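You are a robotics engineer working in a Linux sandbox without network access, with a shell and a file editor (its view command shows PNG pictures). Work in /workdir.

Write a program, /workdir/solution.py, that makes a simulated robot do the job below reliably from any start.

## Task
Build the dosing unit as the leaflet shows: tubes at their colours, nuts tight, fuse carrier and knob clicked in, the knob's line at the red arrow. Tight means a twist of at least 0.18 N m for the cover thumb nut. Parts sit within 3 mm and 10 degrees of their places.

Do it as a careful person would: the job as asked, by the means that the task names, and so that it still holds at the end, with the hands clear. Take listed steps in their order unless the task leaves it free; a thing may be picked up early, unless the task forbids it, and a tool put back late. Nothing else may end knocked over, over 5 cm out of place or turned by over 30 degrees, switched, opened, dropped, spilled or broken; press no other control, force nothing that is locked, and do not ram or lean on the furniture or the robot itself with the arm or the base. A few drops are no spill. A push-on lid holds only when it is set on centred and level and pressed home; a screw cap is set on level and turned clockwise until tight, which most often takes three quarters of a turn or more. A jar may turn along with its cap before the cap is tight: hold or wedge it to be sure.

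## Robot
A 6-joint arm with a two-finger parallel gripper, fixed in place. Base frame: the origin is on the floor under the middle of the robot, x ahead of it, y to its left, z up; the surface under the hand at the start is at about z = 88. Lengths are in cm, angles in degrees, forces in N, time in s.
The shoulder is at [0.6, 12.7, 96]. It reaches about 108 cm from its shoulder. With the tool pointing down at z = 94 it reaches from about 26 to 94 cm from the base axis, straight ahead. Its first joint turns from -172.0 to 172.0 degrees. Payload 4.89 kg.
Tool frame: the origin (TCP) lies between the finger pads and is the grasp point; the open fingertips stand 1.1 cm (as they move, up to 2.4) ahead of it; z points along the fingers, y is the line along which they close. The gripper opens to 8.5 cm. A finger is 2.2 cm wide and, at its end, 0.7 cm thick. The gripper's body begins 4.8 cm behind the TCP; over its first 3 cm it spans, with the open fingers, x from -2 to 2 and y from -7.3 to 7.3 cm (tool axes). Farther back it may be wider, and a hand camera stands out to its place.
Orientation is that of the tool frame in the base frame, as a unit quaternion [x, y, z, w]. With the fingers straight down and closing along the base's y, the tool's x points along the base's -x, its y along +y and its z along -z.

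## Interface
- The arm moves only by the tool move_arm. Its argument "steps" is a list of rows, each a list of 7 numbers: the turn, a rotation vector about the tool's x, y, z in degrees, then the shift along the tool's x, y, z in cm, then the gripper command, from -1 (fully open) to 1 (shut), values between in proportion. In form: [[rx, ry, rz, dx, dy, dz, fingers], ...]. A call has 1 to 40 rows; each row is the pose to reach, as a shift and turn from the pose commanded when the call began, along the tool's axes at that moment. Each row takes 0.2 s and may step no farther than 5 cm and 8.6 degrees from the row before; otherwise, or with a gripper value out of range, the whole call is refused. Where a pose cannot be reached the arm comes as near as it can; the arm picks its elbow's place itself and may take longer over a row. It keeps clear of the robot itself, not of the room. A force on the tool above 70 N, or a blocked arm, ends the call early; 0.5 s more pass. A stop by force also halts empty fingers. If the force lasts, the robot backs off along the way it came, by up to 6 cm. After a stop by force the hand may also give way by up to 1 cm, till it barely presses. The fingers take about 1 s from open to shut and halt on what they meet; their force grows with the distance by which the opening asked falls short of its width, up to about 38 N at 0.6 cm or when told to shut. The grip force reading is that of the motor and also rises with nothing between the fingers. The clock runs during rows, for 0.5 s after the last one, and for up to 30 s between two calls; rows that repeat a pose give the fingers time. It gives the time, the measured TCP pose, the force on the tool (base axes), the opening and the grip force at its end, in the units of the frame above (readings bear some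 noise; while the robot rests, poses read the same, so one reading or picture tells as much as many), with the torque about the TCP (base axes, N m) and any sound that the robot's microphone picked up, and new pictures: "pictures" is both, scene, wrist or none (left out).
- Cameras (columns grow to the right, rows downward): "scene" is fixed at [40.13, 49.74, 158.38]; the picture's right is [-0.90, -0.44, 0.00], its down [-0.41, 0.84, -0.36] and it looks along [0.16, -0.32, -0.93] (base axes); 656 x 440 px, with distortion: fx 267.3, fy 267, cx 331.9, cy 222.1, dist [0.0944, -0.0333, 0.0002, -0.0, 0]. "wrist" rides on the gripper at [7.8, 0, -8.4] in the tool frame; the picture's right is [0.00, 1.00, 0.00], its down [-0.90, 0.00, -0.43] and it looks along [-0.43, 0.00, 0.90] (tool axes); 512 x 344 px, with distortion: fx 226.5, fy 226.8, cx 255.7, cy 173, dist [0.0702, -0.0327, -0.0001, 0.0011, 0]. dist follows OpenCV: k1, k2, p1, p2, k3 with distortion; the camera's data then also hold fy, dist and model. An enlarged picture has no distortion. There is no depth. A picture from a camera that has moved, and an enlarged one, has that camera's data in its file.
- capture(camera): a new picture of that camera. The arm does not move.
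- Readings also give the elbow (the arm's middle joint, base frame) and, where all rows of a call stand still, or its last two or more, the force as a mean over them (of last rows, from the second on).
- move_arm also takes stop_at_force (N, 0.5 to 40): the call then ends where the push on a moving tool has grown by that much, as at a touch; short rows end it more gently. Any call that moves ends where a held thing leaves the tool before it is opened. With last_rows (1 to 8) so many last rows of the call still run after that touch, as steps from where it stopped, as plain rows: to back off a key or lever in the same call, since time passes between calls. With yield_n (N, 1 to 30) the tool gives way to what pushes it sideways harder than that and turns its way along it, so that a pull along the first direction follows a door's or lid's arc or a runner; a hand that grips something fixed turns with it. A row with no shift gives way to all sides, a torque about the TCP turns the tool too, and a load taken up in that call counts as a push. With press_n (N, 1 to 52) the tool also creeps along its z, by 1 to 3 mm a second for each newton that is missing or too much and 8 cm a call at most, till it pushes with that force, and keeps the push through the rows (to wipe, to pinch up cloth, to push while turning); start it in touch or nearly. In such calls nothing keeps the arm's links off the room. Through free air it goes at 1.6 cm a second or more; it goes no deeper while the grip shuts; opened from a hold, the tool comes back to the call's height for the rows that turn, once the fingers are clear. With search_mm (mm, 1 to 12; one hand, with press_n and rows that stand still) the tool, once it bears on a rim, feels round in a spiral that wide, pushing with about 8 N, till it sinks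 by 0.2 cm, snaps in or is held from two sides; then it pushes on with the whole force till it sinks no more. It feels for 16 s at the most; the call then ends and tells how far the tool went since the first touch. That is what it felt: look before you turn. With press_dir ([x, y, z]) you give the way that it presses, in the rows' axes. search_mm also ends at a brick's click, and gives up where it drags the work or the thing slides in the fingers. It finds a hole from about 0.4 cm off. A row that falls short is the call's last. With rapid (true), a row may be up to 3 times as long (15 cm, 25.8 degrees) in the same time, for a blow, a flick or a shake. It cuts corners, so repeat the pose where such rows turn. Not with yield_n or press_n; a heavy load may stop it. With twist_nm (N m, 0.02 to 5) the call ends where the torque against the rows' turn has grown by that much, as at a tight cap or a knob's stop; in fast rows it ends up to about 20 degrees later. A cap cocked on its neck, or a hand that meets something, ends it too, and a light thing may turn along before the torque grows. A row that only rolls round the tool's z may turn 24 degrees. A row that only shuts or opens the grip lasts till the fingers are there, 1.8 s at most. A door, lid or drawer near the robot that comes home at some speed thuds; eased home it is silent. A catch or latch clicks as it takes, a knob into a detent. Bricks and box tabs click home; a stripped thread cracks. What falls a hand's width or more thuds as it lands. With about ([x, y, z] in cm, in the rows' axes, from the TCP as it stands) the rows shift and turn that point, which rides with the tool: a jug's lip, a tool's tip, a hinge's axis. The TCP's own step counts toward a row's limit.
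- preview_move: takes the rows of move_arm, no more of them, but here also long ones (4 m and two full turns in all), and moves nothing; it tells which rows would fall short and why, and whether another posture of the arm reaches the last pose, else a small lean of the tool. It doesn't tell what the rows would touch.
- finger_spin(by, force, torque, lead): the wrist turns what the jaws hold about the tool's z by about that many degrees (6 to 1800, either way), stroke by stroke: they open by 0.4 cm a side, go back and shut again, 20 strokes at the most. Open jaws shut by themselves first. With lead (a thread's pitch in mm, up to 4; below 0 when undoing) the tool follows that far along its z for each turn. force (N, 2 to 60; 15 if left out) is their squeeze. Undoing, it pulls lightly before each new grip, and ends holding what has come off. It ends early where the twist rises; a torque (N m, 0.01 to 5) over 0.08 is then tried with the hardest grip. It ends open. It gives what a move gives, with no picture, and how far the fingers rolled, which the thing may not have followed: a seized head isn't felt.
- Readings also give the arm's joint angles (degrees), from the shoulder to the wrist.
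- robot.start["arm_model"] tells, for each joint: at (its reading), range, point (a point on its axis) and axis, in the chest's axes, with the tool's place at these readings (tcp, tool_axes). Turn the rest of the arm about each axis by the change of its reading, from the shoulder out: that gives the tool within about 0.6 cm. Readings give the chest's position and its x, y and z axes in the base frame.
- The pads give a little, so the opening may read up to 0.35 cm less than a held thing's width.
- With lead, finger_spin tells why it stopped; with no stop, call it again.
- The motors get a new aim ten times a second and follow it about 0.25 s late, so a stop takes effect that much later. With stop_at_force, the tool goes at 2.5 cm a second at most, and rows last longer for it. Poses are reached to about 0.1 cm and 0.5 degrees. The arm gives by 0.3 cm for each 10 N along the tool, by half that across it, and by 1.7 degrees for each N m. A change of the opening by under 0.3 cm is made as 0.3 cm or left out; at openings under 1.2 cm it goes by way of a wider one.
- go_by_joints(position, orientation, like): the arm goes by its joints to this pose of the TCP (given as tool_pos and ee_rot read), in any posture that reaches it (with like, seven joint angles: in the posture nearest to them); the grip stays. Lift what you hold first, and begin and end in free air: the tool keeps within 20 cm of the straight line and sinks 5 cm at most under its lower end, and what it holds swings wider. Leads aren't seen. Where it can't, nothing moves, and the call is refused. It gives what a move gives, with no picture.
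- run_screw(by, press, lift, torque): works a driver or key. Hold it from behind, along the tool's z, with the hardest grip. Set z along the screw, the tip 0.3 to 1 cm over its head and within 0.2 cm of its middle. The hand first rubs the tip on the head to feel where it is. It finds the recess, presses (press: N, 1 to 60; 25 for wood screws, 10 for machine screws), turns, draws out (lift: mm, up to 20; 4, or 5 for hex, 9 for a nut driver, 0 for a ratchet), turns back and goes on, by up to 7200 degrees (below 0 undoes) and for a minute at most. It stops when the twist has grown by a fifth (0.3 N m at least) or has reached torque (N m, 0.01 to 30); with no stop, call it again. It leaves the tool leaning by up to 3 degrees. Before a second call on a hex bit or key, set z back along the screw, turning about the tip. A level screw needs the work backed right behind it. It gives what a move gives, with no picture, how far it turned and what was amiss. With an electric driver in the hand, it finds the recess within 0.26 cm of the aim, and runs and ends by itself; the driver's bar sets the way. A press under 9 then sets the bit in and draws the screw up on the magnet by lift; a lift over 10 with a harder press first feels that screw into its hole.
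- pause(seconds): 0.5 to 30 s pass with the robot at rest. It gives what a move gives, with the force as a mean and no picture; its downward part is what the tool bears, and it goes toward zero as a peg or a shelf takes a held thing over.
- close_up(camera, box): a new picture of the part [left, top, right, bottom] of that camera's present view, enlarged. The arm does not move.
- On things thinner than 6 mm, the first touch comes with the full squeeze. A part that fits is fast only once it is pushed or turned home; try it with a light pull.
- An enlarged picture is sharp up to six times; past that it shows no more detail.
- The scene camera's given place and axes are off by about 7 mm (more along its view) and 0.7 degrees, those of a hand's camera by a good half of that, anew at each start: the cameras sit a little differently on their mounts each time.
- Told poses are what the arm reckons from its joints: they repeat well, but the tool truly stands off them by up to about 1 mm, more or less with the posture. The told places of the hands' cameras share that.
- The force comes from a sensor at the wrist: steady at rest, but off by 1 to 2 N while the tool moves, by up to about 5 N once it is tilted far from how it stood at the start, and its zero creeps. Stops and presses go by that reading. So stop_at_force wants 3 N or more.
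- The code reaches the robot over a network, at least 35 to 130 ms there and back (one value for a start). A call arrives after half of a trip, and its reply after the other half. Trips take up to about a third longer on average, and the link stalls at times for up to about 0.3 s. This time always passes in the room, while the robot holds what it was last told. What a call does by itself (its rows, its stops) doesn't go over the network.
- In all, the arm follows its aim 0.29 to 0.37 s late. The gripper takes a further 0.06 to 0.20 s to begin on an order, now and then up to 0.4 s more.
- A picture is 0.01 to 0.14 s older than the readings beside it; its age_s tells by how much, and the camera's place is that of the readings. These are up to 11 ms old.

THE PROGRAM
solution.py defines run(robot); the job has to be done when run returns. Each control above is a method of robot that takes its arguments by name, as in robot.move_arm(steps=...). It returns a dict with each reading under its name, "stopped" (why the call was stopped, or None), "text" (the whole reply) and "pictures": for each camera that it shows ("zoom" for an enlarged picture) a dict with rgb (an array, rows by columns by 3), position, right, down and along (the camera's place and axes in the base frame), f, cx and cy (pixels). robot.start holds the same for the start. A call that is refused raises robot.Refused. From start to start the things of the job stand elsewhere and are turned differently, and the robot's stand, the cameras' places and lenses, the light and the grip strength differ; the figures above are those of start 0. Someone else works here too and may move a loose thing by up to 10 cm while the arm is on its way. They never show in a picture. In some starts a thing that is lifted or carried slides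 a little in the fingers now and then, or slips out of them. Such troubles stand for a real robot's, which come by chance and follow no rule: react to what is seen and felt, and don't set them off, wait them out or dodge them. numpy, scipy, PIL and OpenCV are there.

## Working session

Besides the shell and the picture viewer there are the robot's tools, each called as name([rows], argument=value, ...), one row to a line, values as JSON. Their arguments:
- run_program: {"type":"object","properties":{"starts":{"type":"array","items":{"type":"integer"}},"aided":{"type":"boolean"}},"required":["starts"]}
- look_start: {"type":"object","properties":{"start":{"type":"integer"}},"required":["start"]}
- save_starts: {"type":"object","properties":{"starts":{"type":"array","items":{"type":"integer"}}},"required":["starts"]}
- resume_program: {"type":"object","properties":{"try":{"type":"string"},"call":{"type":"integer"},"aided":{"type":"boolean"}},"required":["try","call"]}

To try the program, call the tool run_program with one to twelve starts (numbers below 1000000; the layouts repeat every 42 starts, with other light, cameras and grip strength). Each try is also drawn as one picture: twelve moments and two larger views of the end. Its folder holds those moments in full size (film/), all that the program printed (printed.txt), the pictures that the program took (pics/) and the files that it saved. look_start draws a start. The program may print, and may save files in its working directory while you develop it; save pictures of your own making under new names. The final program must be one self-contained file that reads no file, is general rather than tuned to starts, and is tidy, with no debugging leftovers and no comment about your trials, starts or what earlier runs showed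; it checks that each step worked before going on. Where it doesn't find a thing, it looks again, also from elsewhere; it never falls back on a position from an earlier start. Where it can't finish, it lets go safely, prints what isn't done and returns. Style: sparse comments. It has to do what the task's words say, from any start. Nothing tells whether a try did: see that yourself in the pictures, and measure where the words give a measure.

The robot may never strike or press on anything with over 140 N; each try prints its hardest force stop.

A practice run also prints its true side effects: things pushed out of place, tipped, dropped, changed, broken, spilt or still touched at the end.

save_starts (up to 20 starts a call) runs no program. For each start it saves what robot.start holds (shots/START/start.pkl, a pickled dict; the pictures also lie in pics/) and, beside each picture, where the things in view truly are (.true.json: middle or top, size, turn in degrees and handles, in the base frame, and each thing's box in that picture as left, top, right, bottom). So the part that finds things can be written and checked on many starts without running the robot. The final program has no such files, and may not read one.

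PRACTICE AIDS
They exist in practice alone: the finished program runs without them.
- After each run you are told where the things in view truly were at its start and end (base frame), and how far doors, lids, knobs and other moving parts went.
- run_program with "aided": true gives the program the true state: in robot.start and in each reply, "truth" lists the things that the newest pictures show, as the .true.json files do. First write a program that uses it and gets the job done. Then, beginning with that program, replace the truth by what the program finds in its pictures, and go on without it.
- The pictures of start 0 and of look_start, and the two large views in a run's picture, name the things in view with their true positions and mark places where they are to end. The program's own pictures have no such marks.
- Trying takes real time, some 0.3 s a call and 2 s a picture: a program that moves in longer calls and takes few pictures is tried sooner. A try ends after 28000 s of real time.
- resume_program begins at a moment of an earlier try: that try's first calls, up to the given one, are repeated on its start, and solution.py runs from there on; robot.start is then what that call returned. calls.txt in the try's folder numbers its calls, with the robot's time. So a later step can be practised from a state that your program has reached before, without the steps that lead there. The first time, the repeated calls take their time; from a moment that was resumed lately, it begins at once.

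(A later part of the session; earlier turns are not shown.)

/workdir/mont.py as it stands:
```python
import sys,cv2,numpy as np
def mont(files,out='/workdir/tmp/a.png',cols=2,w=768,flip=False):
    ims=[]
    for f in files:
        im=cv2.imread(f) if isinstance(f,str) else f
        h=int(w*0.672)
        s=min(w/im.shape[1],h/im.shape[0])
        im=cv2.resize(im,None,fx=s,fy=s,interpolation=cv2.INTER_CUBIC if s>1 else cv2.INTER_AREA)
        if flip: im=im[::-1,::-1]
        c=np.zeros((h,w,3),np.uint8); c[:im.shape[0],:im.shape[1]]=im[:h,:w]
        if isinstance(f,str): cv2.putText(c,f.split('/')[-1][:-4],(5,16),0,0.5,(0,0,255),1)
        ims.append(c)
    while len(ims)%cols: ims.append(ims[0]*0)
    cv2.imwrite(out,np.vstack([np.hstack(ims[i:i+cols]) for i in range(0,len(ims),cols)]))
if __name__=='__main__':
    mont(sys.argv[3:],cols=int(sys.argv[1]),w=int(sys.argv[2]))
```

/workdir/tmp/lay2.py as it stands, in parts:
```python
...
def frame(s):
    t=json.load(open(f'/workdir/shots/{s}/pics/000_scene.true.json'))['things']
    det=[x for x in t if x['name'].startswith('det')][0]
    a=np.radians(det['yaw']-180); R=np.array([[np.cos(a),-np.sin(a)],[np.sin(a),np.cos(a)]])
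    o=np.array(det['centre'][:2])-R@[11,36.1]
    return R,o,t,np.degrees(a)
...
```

View /workdir/tmp/b.png

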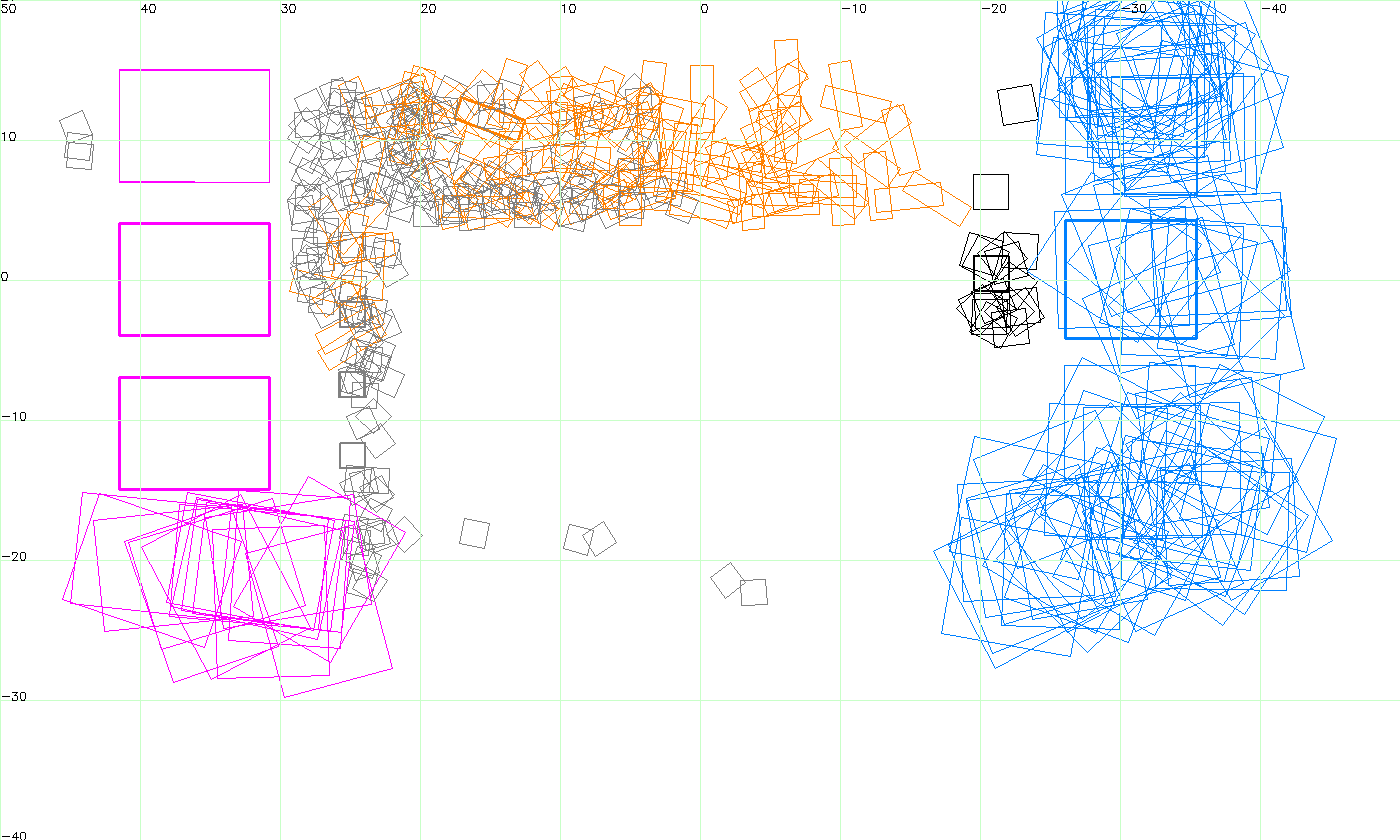

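View /workdir/tmp/o0.png

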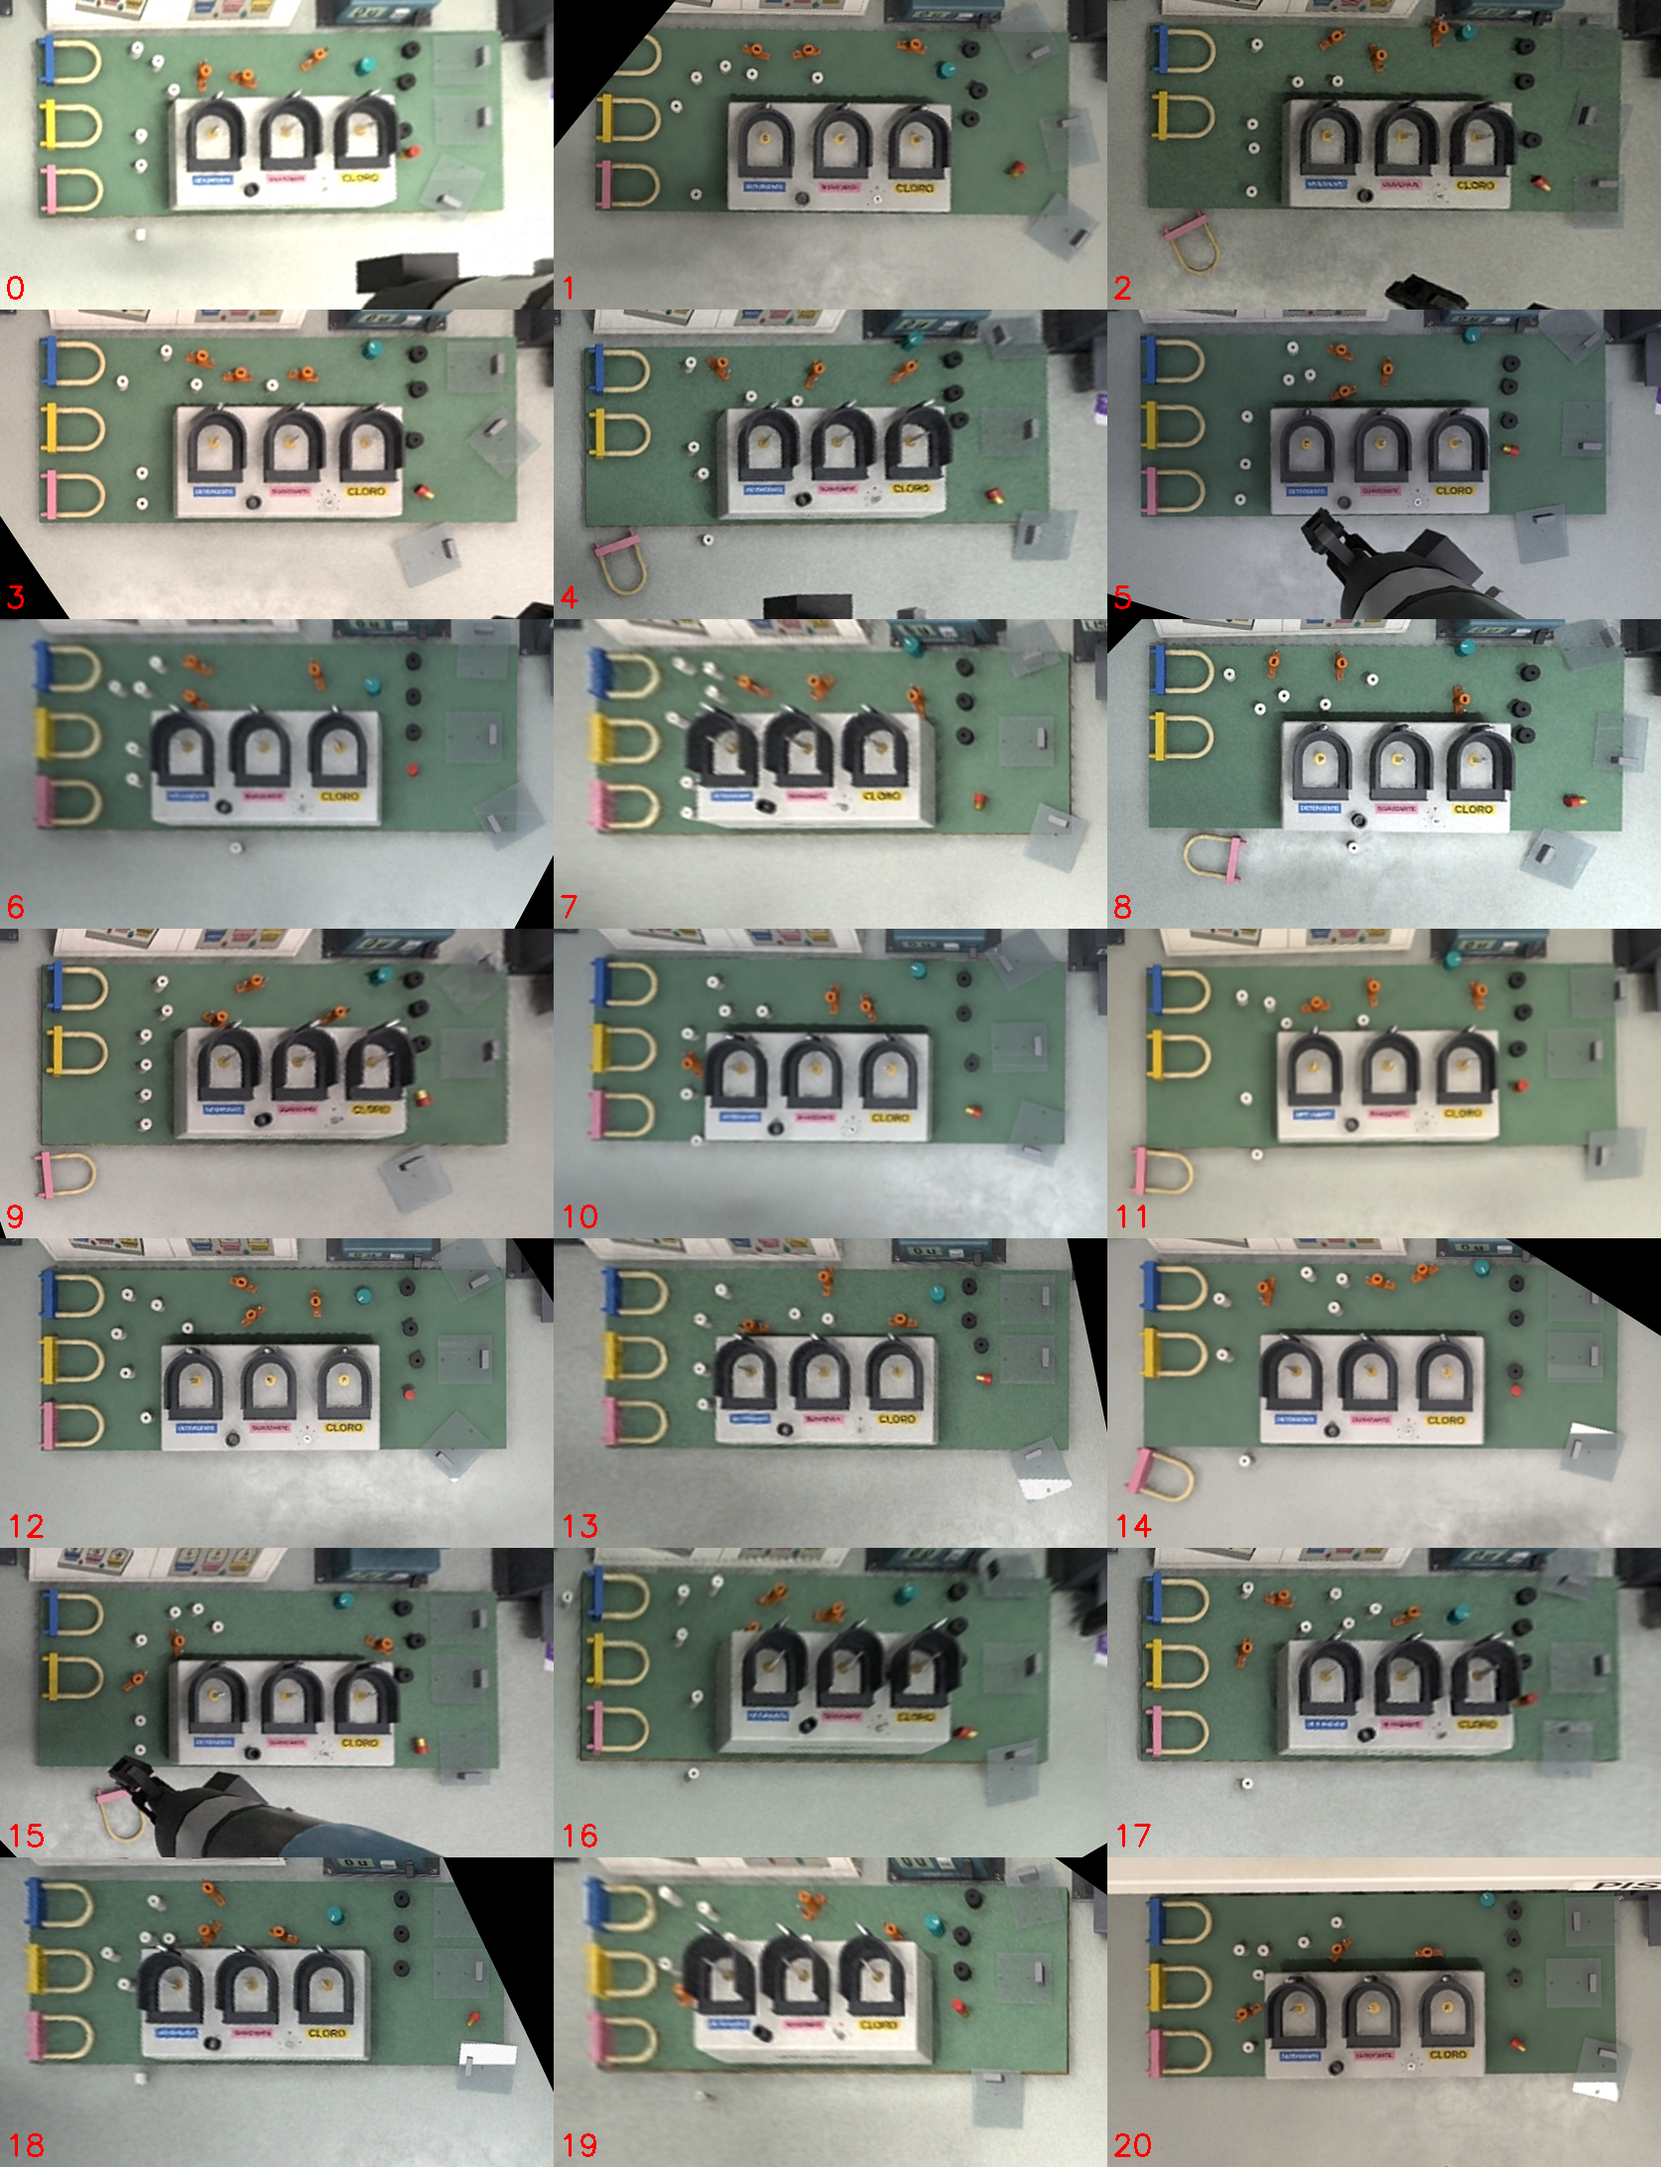

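View /workdir/tmp/o1.png

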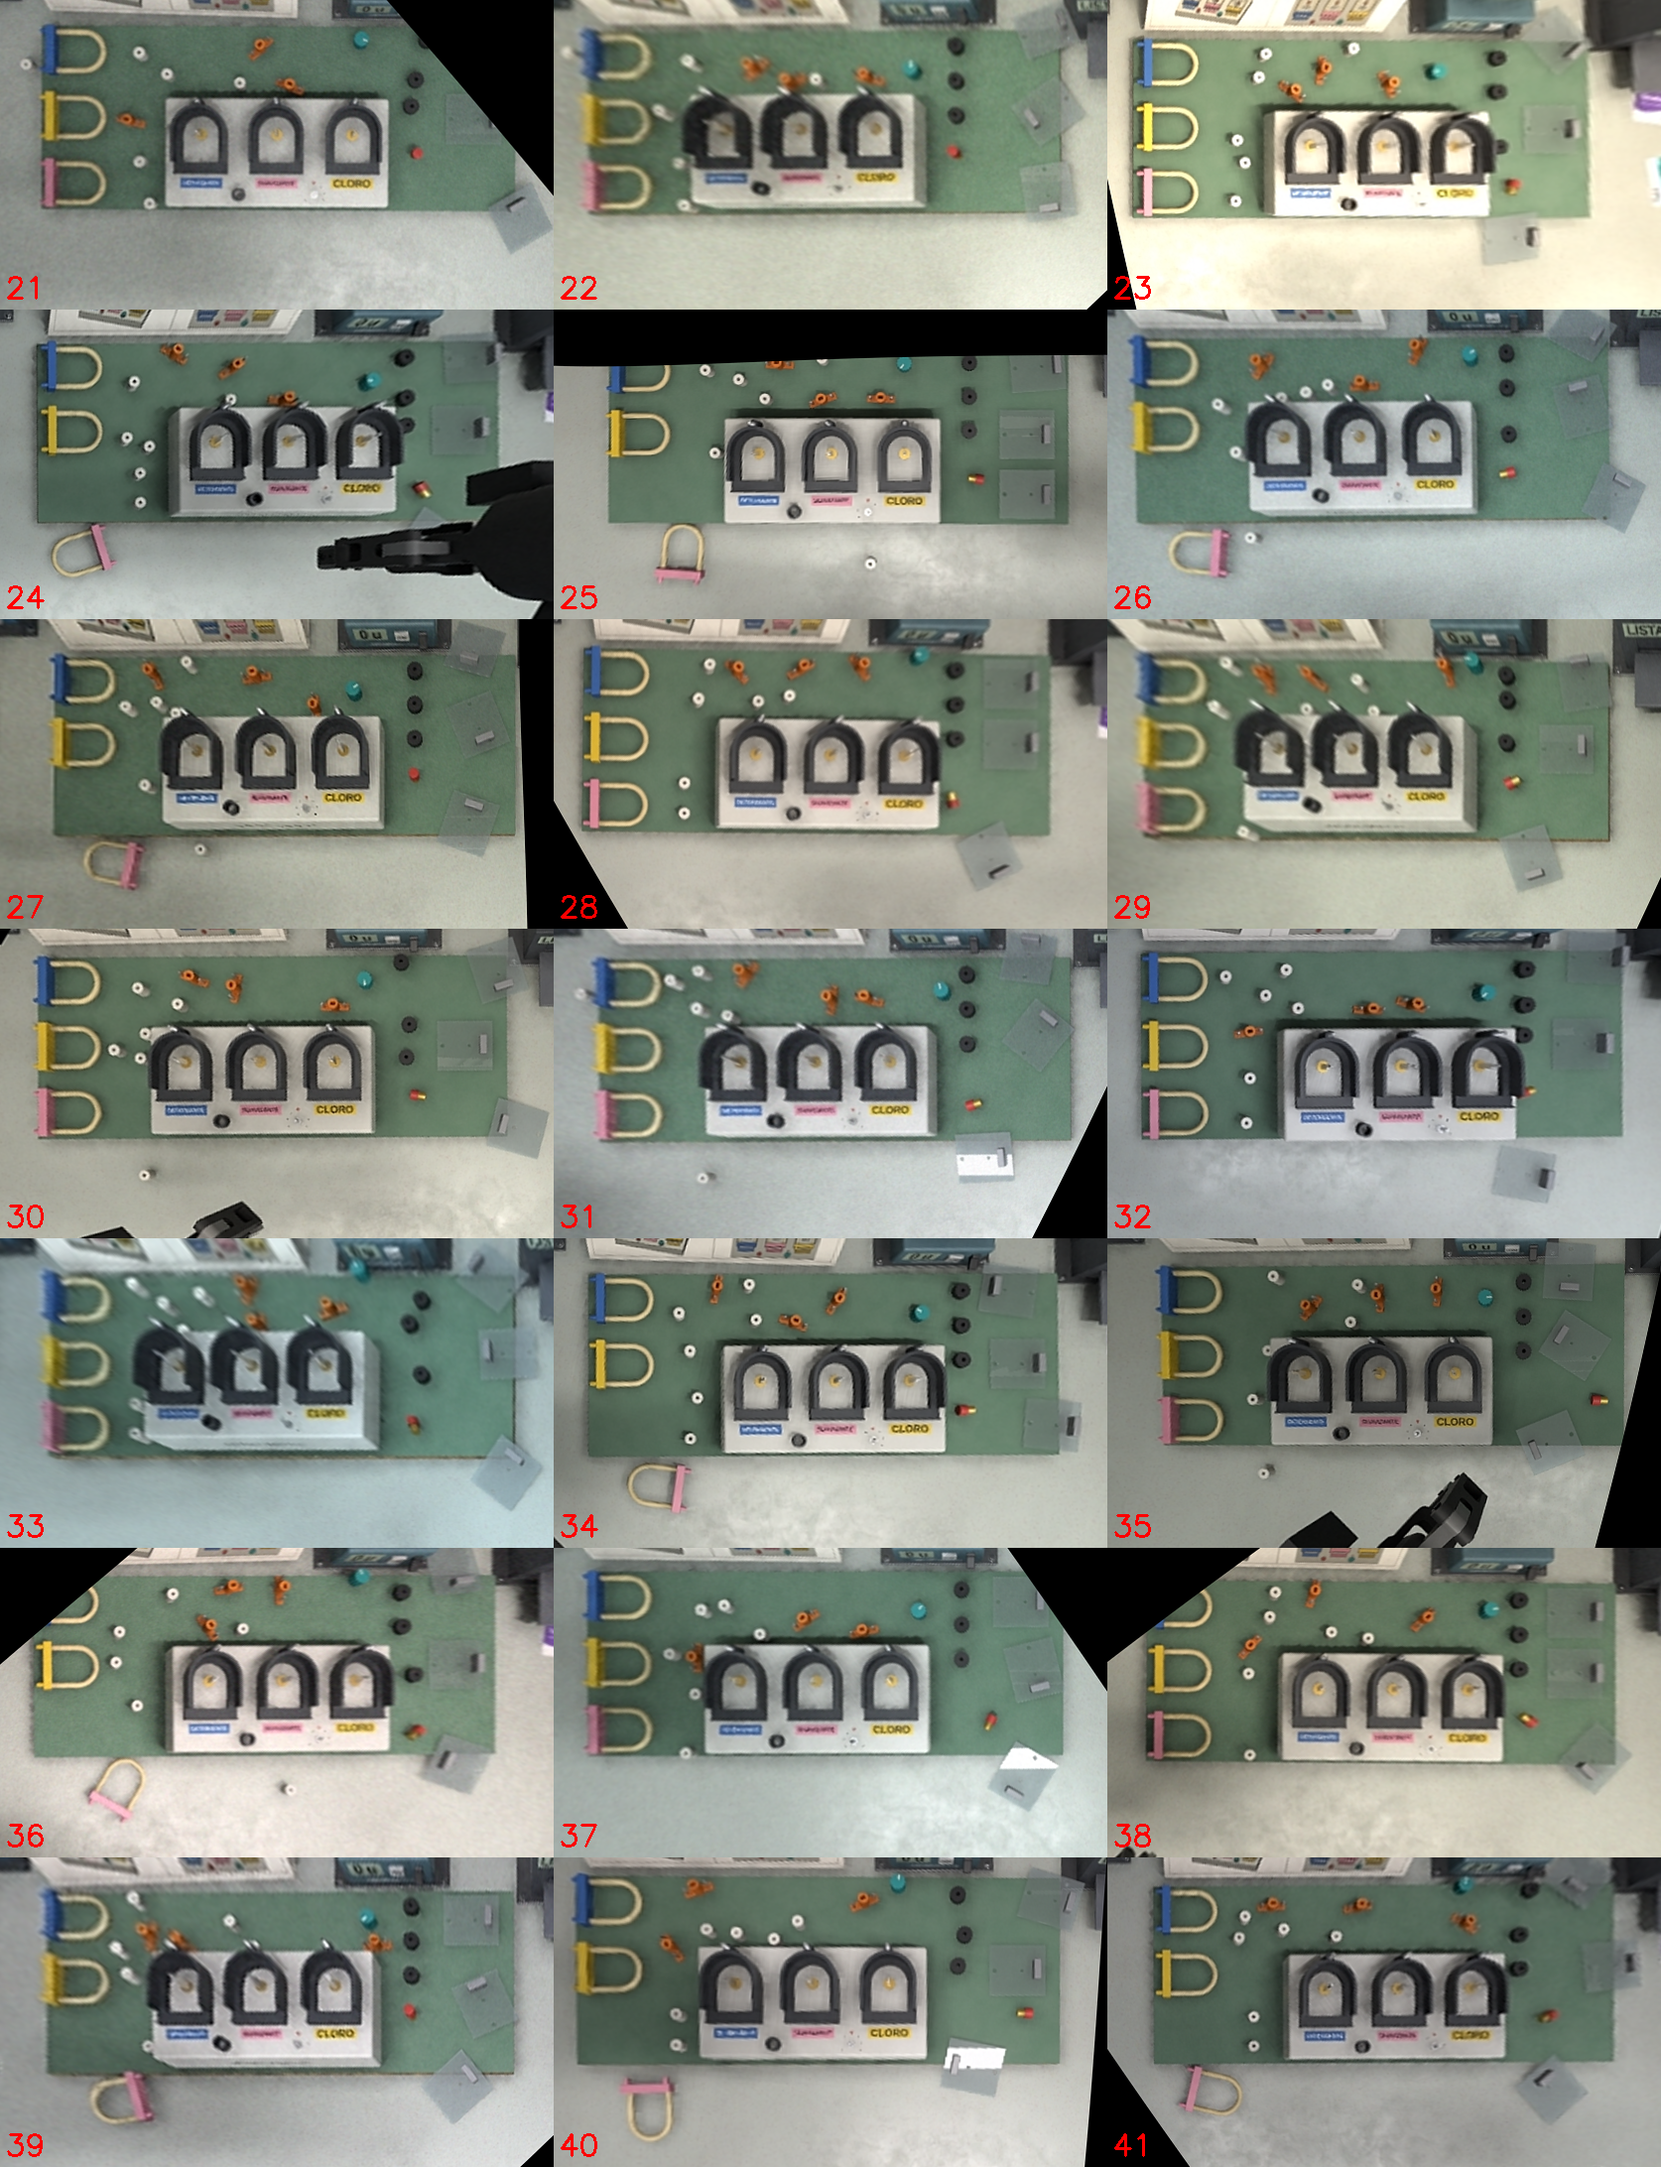

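```bash
cd /workdir && cat > tmp/cam.py <<'EOF'
import pickle,numpy as np,cv2,sys
sys.path.insert(0,'/workdir')
from mont import mont
from scipy.spatial.transform import Rotation as Rot
ims=[]
for s in list(range(12))+[42,84]:
    d=pickle.load(open(f'shots/{s}/start.pkl','rb')); c=d['pictures']['wrist']
    A=np.array(d['arm_model']['tool_axes'])
    print(s,(A@(c['position']-d['tool_pos'])).round(2),(A@c['right']).round(4),(A@c['along']).round(4),c['f'],c['fy'],c['cx'],c['cy'],c['dist'], (np.array(d['arm_model']['tcp'])+[0,0,96]-d['tool_pos']).round(2))
    ims.append(c['rgb'][:,:,::-1])
mont(ims[:12],cols=3,w=600)
import json
for s in (0,42,84):
    t=json.load(open(f'shots/{s}/pics/000_scene.true.json'))['things']
    print([(x['centre'],x['yaw']) for x in t][:8], pickle.load(open(f'shots/{s}/start.pkl','rb'))['pictures']['scene']['position'])
names=set()
for s in range(42):
    for x in json.load(open(f'shots/{s}/pics/000_wrist.true.json'))['things']:
        if x['name'] not in names: names.add(x['name']); print(s,x)
EOF
python3 tmp/cam.py
```

```text
0 [ 7.71 -0.04 -8.46] [-1.e-04  1.e+00 -1.e-04] [-0.4294 -0.      0.903 ] 226.5 226.8 255.7 173.0 [ 0.0702 -0.0327 -0.0001  0.0011  0.    ] [ 0.01 -0.01 -0.01]
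1 [ 7.67 -0.04 -8.52] [ 2.e-03  1.e+00 -5.e-04] [-0.4297  0.0013  0.903 ] 226.5 226.8 255.7 173.0 [ 0.0702 -0.0327 -0.0001  0.0011  0.    ] [0. 0. 0.]
2 [ 7.63 -0.02 -8.51] [-1.7e-03  1.0e+00  7.0e-04] [-0.4298 -0.0013  0.9029] 226.5 226.8 255.7 173.0 [ 0.0702 -0.0327 -0.0001  0.0011  0.    ] [-0.01  0.   -0.01]
3 [ 7.63 -0.06 -8.51] [-9.e-04  1.e+00  2.e-04] [-4.300e-01 -7.000e-04  9.029e-01] 226.5 226.8 255.7 173.0 [ 0.0702 -0.0327 -0.0001  0.0011  0.    ] [ 0.   -0.02  0.  ]
4 [ 7.62  0.01 -8.51] [0.0011 1.     0.    ] [-4.312e-01  5.000e-04  9.023e-01] 226.5 226.8 255.7 173.0 [ 0.0702 -0.0327 -0.0001  0.0011  0.    ] [ 0.01  0.02 -0.01]
5 [ 7.61 -0.01 -8.53] [-6.e-04  1.e+00  5.e-04] [-4.304e-01 -7.000e-04  9.027e-01] 226.5 226.8 255.7 173.0 [ 0.0702 -0.0327 -0.0001  0.0011  0.    ] [0.01 0.   0.01]
6 [ 7.62 -0.02 -8.51] [ 3.e-04  1.e+00 -0.e+00] [-4.306e-01  2.000e-04  9.026e-01] 226.5 226.8 255.7 173.0 [ 0.0702 -0.0327 -0.0001  0.0011  0.    ] [0.01 0.01 0.  ]
7 [ 7.63 -0.04 -8.5 ] [-6.0e-04  1.0e+00  2.4e-03] [-0.4296 -0.0024  0.9031] 226.5 226.8 255.7 173.0 [ 0.0702 -0.0327 -0.0001  0.0011  0.    ] [-0.01  0.   -0.02]
8 [ 7.63 -0.03 -8.52] [-1.8e-03  1.0e+00  3.0e-04] [-0.4301 -0.001   0.9028] 226.5 226.8 255.7 173.0 [ 0.0702 -0.0327 -0.0001  0.0011  0.    ] [-0.01  0.01  0.01]
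9 [ 7.66 -0.02 -8.5 ] [-0.0012  1.      0.0017] [-0.4295 -0.0021  0.9031] 226.5 226.8 255.7 173.0 [ 0.0702 -0.0327 -0.0001  0.0011  0.    ] [-0.02 -0.01 -0.01]
10 [ 7.61 -0.02 -8.52] [ 0.0012  1.     -0.    ] [-4.304e-01  5.000e-04  9.025e-01] 226.5 226.8 255.7 173.0 [ 0.0702 -0.0327 -0.0001  0.0011  0.    ] [ 0.01  0.01 -0.01]
11 [ 7.63 -0.02 -8.52] [1.1e-03 1.0e+00 8.0e-04] [-4.304e-01 -3.000e-04  9.027e-01] 226.5 226.8 255.7 173.0 [ 0.0702 -0.0327 -0.0001  0.0011  0.    ] [0.   0.01 0.01]
42 [ 7.62 -0.01 -8.53] [-5.e-04  1.e+00  0.e+00] [-4.302e-01 -3.000e-04  9.026e-01] 226.5 226.8 255.7 173.0 [ 0.0702 -0.0327 -0.0001  0.0011  0.    ] [-0.01  0.01  0.01]
84 [ 7.67 -0.03 -8.53] [2.0e-04 1.0e+00 1.3e-03] [-0.4304 -0.0011  0.9027] 226.5 226.8 255.7 173.0 [ 0.0702 -0.0327 -0.0001  0.0011  0.    ] [0.   0.01 0.01]
[([80.2, 23.5, 90.2], 90.0), ([53.3, 34.5, 88.8], -96.0), ([77.3, 28.8, 90.0], 124.0), ([83.0, 46.1, 90.0], 180.0), ([60.4, -18.9, 90.0], -117.0), ([79.4, 16.5, 90.2], 157.0), ([64.7, 34.5, 90.0], 167.0), ([82.2, 31.4, 90.0], -52.0)] [ 40.13  49.74 158.38]
[([80.2, 23.5, 90.2], 90.0), ([53.3, 34.5, 88.8], -96.0), ([77.3, 28.8, 90.0], 124.0), ([83.0, 46.1, 90.0], 180.0), ([60.4, -18.9, 90.0], -117.0), ([79.4, 16.5, 90.2], 157.0), ([64.7, 34.5, 90.0], 167.0), ([82.2, 31.4, 90.0], -52.0)] [ 22.46  49.7  158.55]
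[([80.2, 23.5, 90.2], 90.0), ([53.3, 34.5, 88.8], -96.0), ([77.3, 28.8, 90.0], 124.0), ([83.0, 46.1, 90.0], 180.0), ([60.4, -18.9, 90.0], -117.0), ([79.4, 16.5, 90.2], 157.0), ([64.7, 34.5, 90.0], 167.0), ([82.2, 31.4, 90.0], -52.0)] [ 40.18  49.58 158.47]
0 {'name': 'pump rotor', 'centre': [80.2, 23.5, 90.2], 'size': [1.6, 4.8, 2.0], 'yaw': 90.0, 'tilt': 0, 'foot_top_z': [89.2, 91.2]}
0 {'name': 'pump roller', 'centre': [53.3, 34.5, 88.8], 'size': [1.8, 1.8, 1.7], 'yaw': -96.0, 'tilt': 90, 'foot_top_z': [87.7, 90.0], 'box': [281, 175, 290, 186]}
0 {'name': 'detergent tube cartridge', 'centre': [83.0, 46.1, 90.0], 'size': [8.0, 10.7, 1.9], 'yaw': 180.0, 'tilt': 0, 'foot_top_z': [89.0, 90.9], 'box': [304, 270, 348, 297]}
0 {'name': 'pump cover', 'centre': [60.4, -18.9, 90.0], 'size': [8.4, 9.4, 1.7], 'yaw': -117.0, 'tilt': 0, 'foot_top_z': [89.2, 90.9], 'box': [20, 186, 67, 232]}
0 {'name': 'softener tube cartridge', 'centre': [61.0, 46.1, 90.0], 'size': [8.0, 10.7, 1.9], 'yaw': 180.0, 'tilt': 0, 'foot_top_z': [89.0, 90.9], 'box': [313, 197, 365, 227]}
0 {'name': 'bleach tube cartridge', 'centre': [72.0, 46.1, 90.0], 'size': [8.0, 10.7, 1.9], 'yaw': 180.0, 'tilt': 0, 'foot_top_z': [89.0, 90.9], 'box': [308, 238, 350, 267]}
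0 {'name': 'cover thumb nut', 'centre': [70.0, -10.1, 89.9], 'size': [2.5, 2.5, 1.4], 'yaw': 24.0, 'tilt': 0, 'foot_top_z': [89.2, 90.6], 'box': [87, 240, 99, 252]}
```

View /workdir/tmp/a.png

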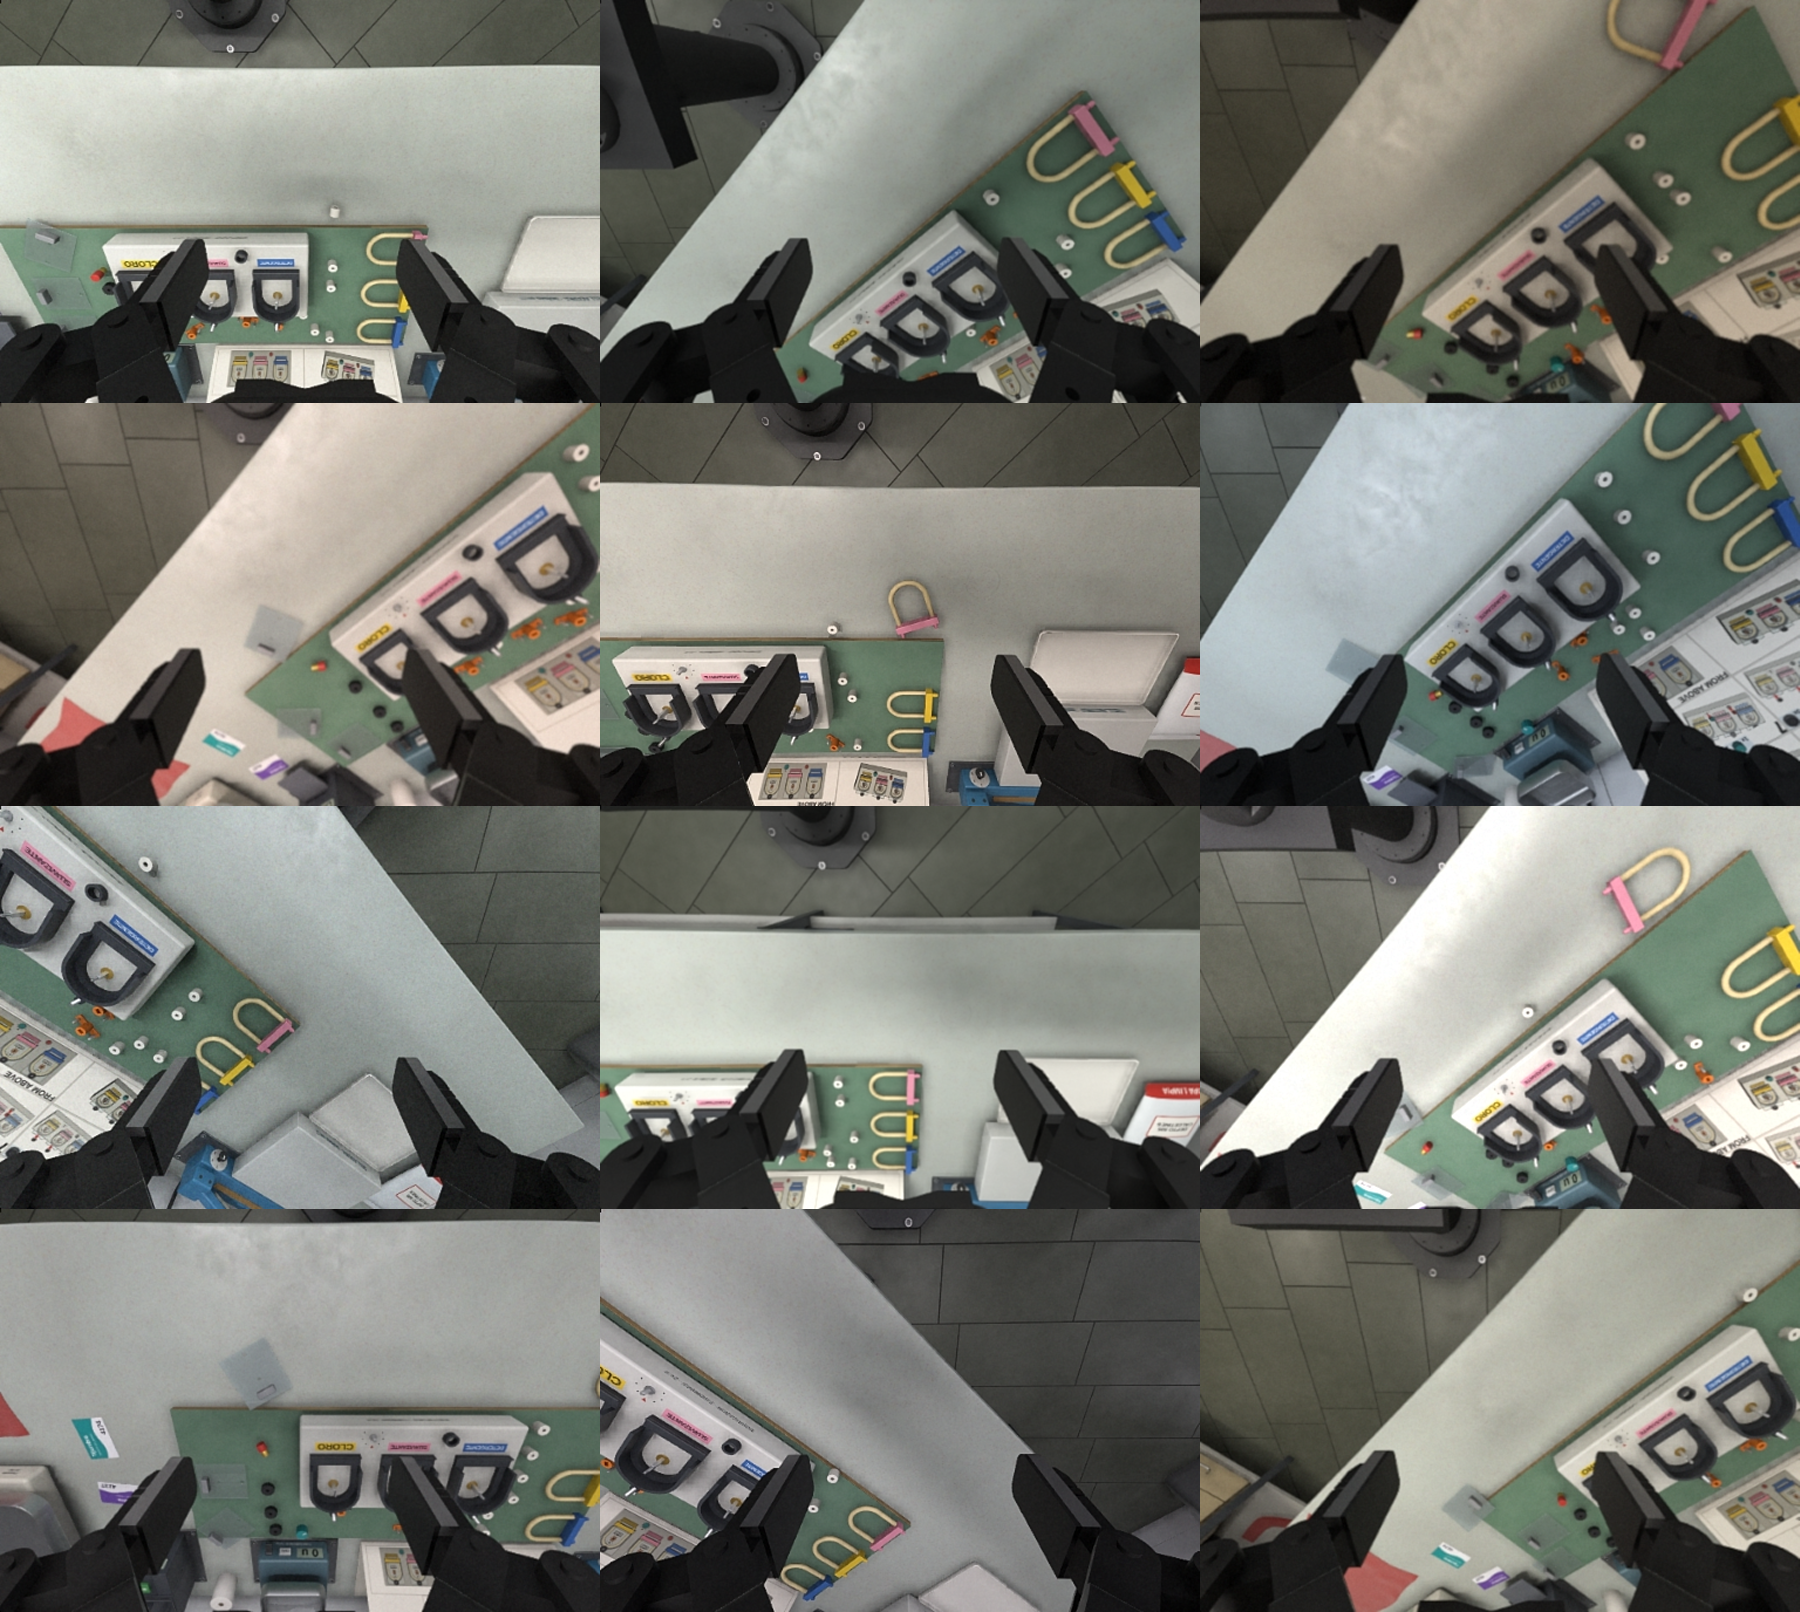

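```bash
cd /workdir && python3 -c "
import pickle,cv2,numpy as np
ims=[cv2.resize(pickle.load(open(f'shots/{s}/start.pkl','rb'))['pictures']['scene']['rgb'][:,:,::-1],None,fx=2,fy=2,interpolation=cv2.INTER_CUBIC) for s in (7,5)]
cv2.imwrite('tmp/a.png',np.vstack(ims))
import sys; sys.path.insert(0,'tmp')
from lay2 import frame
for s in range(42):
    R,o,t,a=frame(s); c=pickle.load(open(f'shots/{s}/start.pkl','rb'))
    p=c['pictures']['scene']['position']
    print(s,(R.T@(p[:2]-o)).round(0),p[2],'tool',(R.T@(c['tool_pos'][:2]-o)).round(0),c['tool_pos'][2],c['joint angles'])
"
```

```text
0 [-32.  40.] 158.38 tool [-34.  18.] 123.69 [23.0, -9.9, 0.0, 85.1, 75.2, 90.0, 23.0]
1 [-11.  20.] 158.39 tool [-29.  22.] 117.57 [73.0, 3.3, 0.0, 81.8, 85.1, 90.0, 73.0]
2 [-10.  40.] 158.37 tool [-25.  13.] 116.76 [36.1, -10.9, 0.0, 96.2, 85.3, 90.0, 36.1]
3 [-21.  30.] 158.36 tool [-30.  -7.] 122.19 [6.5, -15.2, 0.0, 91.3, 76.2, 90.0, 6.5]
4 [-32.  50.] 158.47 tool [-36.  33.] 123.75 [30.2, -7.1, 0.0, 82.7, 75.6, 90.0, 30.2]
5 [-8. 17.] 158.36 tool [-17.  10.] 121.97 [34.0, 0.5, 0.0, 78.2, 78.8, 90.0, 34.1]
6 [-28. -26.] 158.39 tool [-27.  30.] 123.97 [-33.3, -11.5, 0.0, 85.9, 74.6, 90.1, -33.3]
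7 [-37. -60.] 158.61 tool [-42.  37.] 124.95 [30.1, -8.9, 0.0, 82.4, 73.6, 90.1, 30.1]
8 [-3. 23.] 142.4 tool [-30.  12.] 120.24 [41.9, -9.0, 0.0, 89.5, 80.6, 90.0, 41.9]
9 [-32.  55.] 158.57 tool [-27. -16.] 122.66 [-46.0, -8.6, 0.0, 85.6, 77.0, 90.1, -46.0]
10 [ -9. -27.] 158.36 tool [-40.  16.] 119.12 [-15.4, -12.6, 0.0, 94.0, 81.5, 90.0, -15.4]
11 [-26.  20.] 158.41 tool [-39.  -7.] 124.92 [17.8, -21.3, 0.0, 91.1, 69.8, 90.0, 17.7]
12 [-3. -8.] 158.39 tool [-41. -19.] 113.05 [-108.1, -6.8, 0.0, 98.2, 91.4, 90.2, -108.1]
13 [-21. -29.] 158.43 tool [-37.  22.] 126.0 [-22.2, -10.8, 0.0, 82.2, 71.5, 90.0, -22.3]
14 [-16. -20.] 158.37 tool [-40. -32.] 116.0 [-112.8, 8.0, 0.0, 78.8, 86.9, 90.0, -112.8]
15 [-10.  45.] 158.45 tool [-18.  31.] 115.85 [52.3, 3.5, 0.0, 84.1, 87.6, 90.0, 52.3]
16 [-49.  60.] 158.63 tool [-17.  -4.] 119.68 [-31.4, 0.6, 0.0, 81.5, 82.2, 90.0, -31.5]
17 [-32.  50.] 158.5 tool [-19. -19.] 122.11 [-37.4, 0.3, 0.0, 78.2, 78.5, 90.0, -37.4]
18 [-23. -32.] 158.45 tool [-35.  39.] 123.16 [-26.1, -12.6, 0.0, 87.9, 75.3, 90.0, -26.1]
19 [-55. -59.] 158.54 tool [-31.  17.] 124.27 [-2.7, -11.3, 0.0, 85.4, 74.1, 89.9, -2.6]
20 [  2. -18.] 158.41 tool [-20. -10.] 122.31 [-77.2, -0.2, 0.0, 78.3, 78.2, 90.0, -77.1]
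21 [-13.  -2.] 158.36 tool [-29.  19.] 125.12 [-49.8, -6.6, 0.0, 80.1, 73.6, 90.0, -49.8]
22 [-32. -50.] 158.57 tool [-18.  15.] 120.22 [1.9, -0.4, 0.0, 81.7, 81.2, 90.0, 1.9]
23 [-10.  50.] 158.52 tool [-38. -13.] 122.24 [-17.5, -12.2, 0.0, 89.1, 76.9, 90.0, -17.6]
24 [-27.  50.] 158.49 tool [-24.  14.] 121.57 [0.6, -15.4, 0.0, 92.4, 77.1, 90.0, 0.6]
25 [ -6. -10.] 158.42 tool [-25. -45.] 113.05 [-116.0, 45.7, 0.0, 27.1, 72.9, 90.0, -116.0]
26 [-32. -30.] 158.39 tool [-41. -16.] 116.46 [-72.6, -9.4, 0.0, 95.4, 86.0, 90.0, -72.6]
27 [-37. -30.] 158.44 tool [-30.  21.] 122.97 [-17.4, -12.0, 0.0, 87.8, 75.9, 90.0, -17.4]
28 [-21.  29.] 158.43 tool [-38. -23.] 123.63 [-18.3, -11.7, 0.0, 86.6, 74.9, 90.1, -18.3]
29 [-49. -54.] 158.2 tool [-31.  44.] 122.33 [28.5, -1.3, 0.0, 79.4, 78.0, 90.0, 28.5]
30 [-15. -25.] 158.36 tool [-27.  -4.] 119.1 [-78.2, -4.6, 0.0, 87.4, 82.8, 90.0, -78.2]
31 [-22. -42.] 158.51 tool [-39.  40.] 121.17 [-11.6, -6.5, 0.0, 86.0, 79.6, 90.0, -11.6]
32 [-3. 32.] 142.36 tool [-34.   9.] 123.06 [22.2, -15.2, 0.0, 90.1, 75.0, 90.0, 22.2]
33 [-49. -60.] 158.68 tool [-24.  20.] 120.05 [20.2, 0.7, 0.0, 80.9, 81.5, 90.0, 20.2]
34 [-13.  27.] 158.35 tool [-24.  40.] 118.29 [56.8, 4.3, 0.0, 79.7, 84.0, 90.1, 56.8]
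35 [ -8. -17.] 142.36 tool [-19. -10.] 116.7 [-65.7, -3.0, 0.0, 89.4, 86.4, 90.0, -65.6]
36 [-16.  40.] 158.42 tool [-41.  38.] 120.66 [72.9, -7.9, 0.0, 88.0, 80.1, 90.0, 72.8]
37 [-11. -20.] 158.39 tool [-19.  27.] 124.01 [-46.3, 0.5, 0.0, 75.1, 75.6, 90.0, -46.3]
38 [-11.  30.] 158.4 tool [-27.  34.] 116.47 [74.5, 6.5, 0.0, 79.9, 86.4, 89.9, 74.5]
39 [-42. -40.] 158.58 tool [-26.  16.] 120.24 [-8.2, -0.3, 0.0, 81.5, 81.2, 90.0, -8.2]
40 [-21. -15.] 158.43 tool [-19.  24.] 120.07 [-42.8, 0.1, 0.0, 81.4, 81.5, 90.0, -42.8]
41 [-15.  35.] 158.18 tool [-30.   0.] 124.92 [26.5, -9.2, 0.0, 82.6, 73.5, 90.0, 26.5]
```

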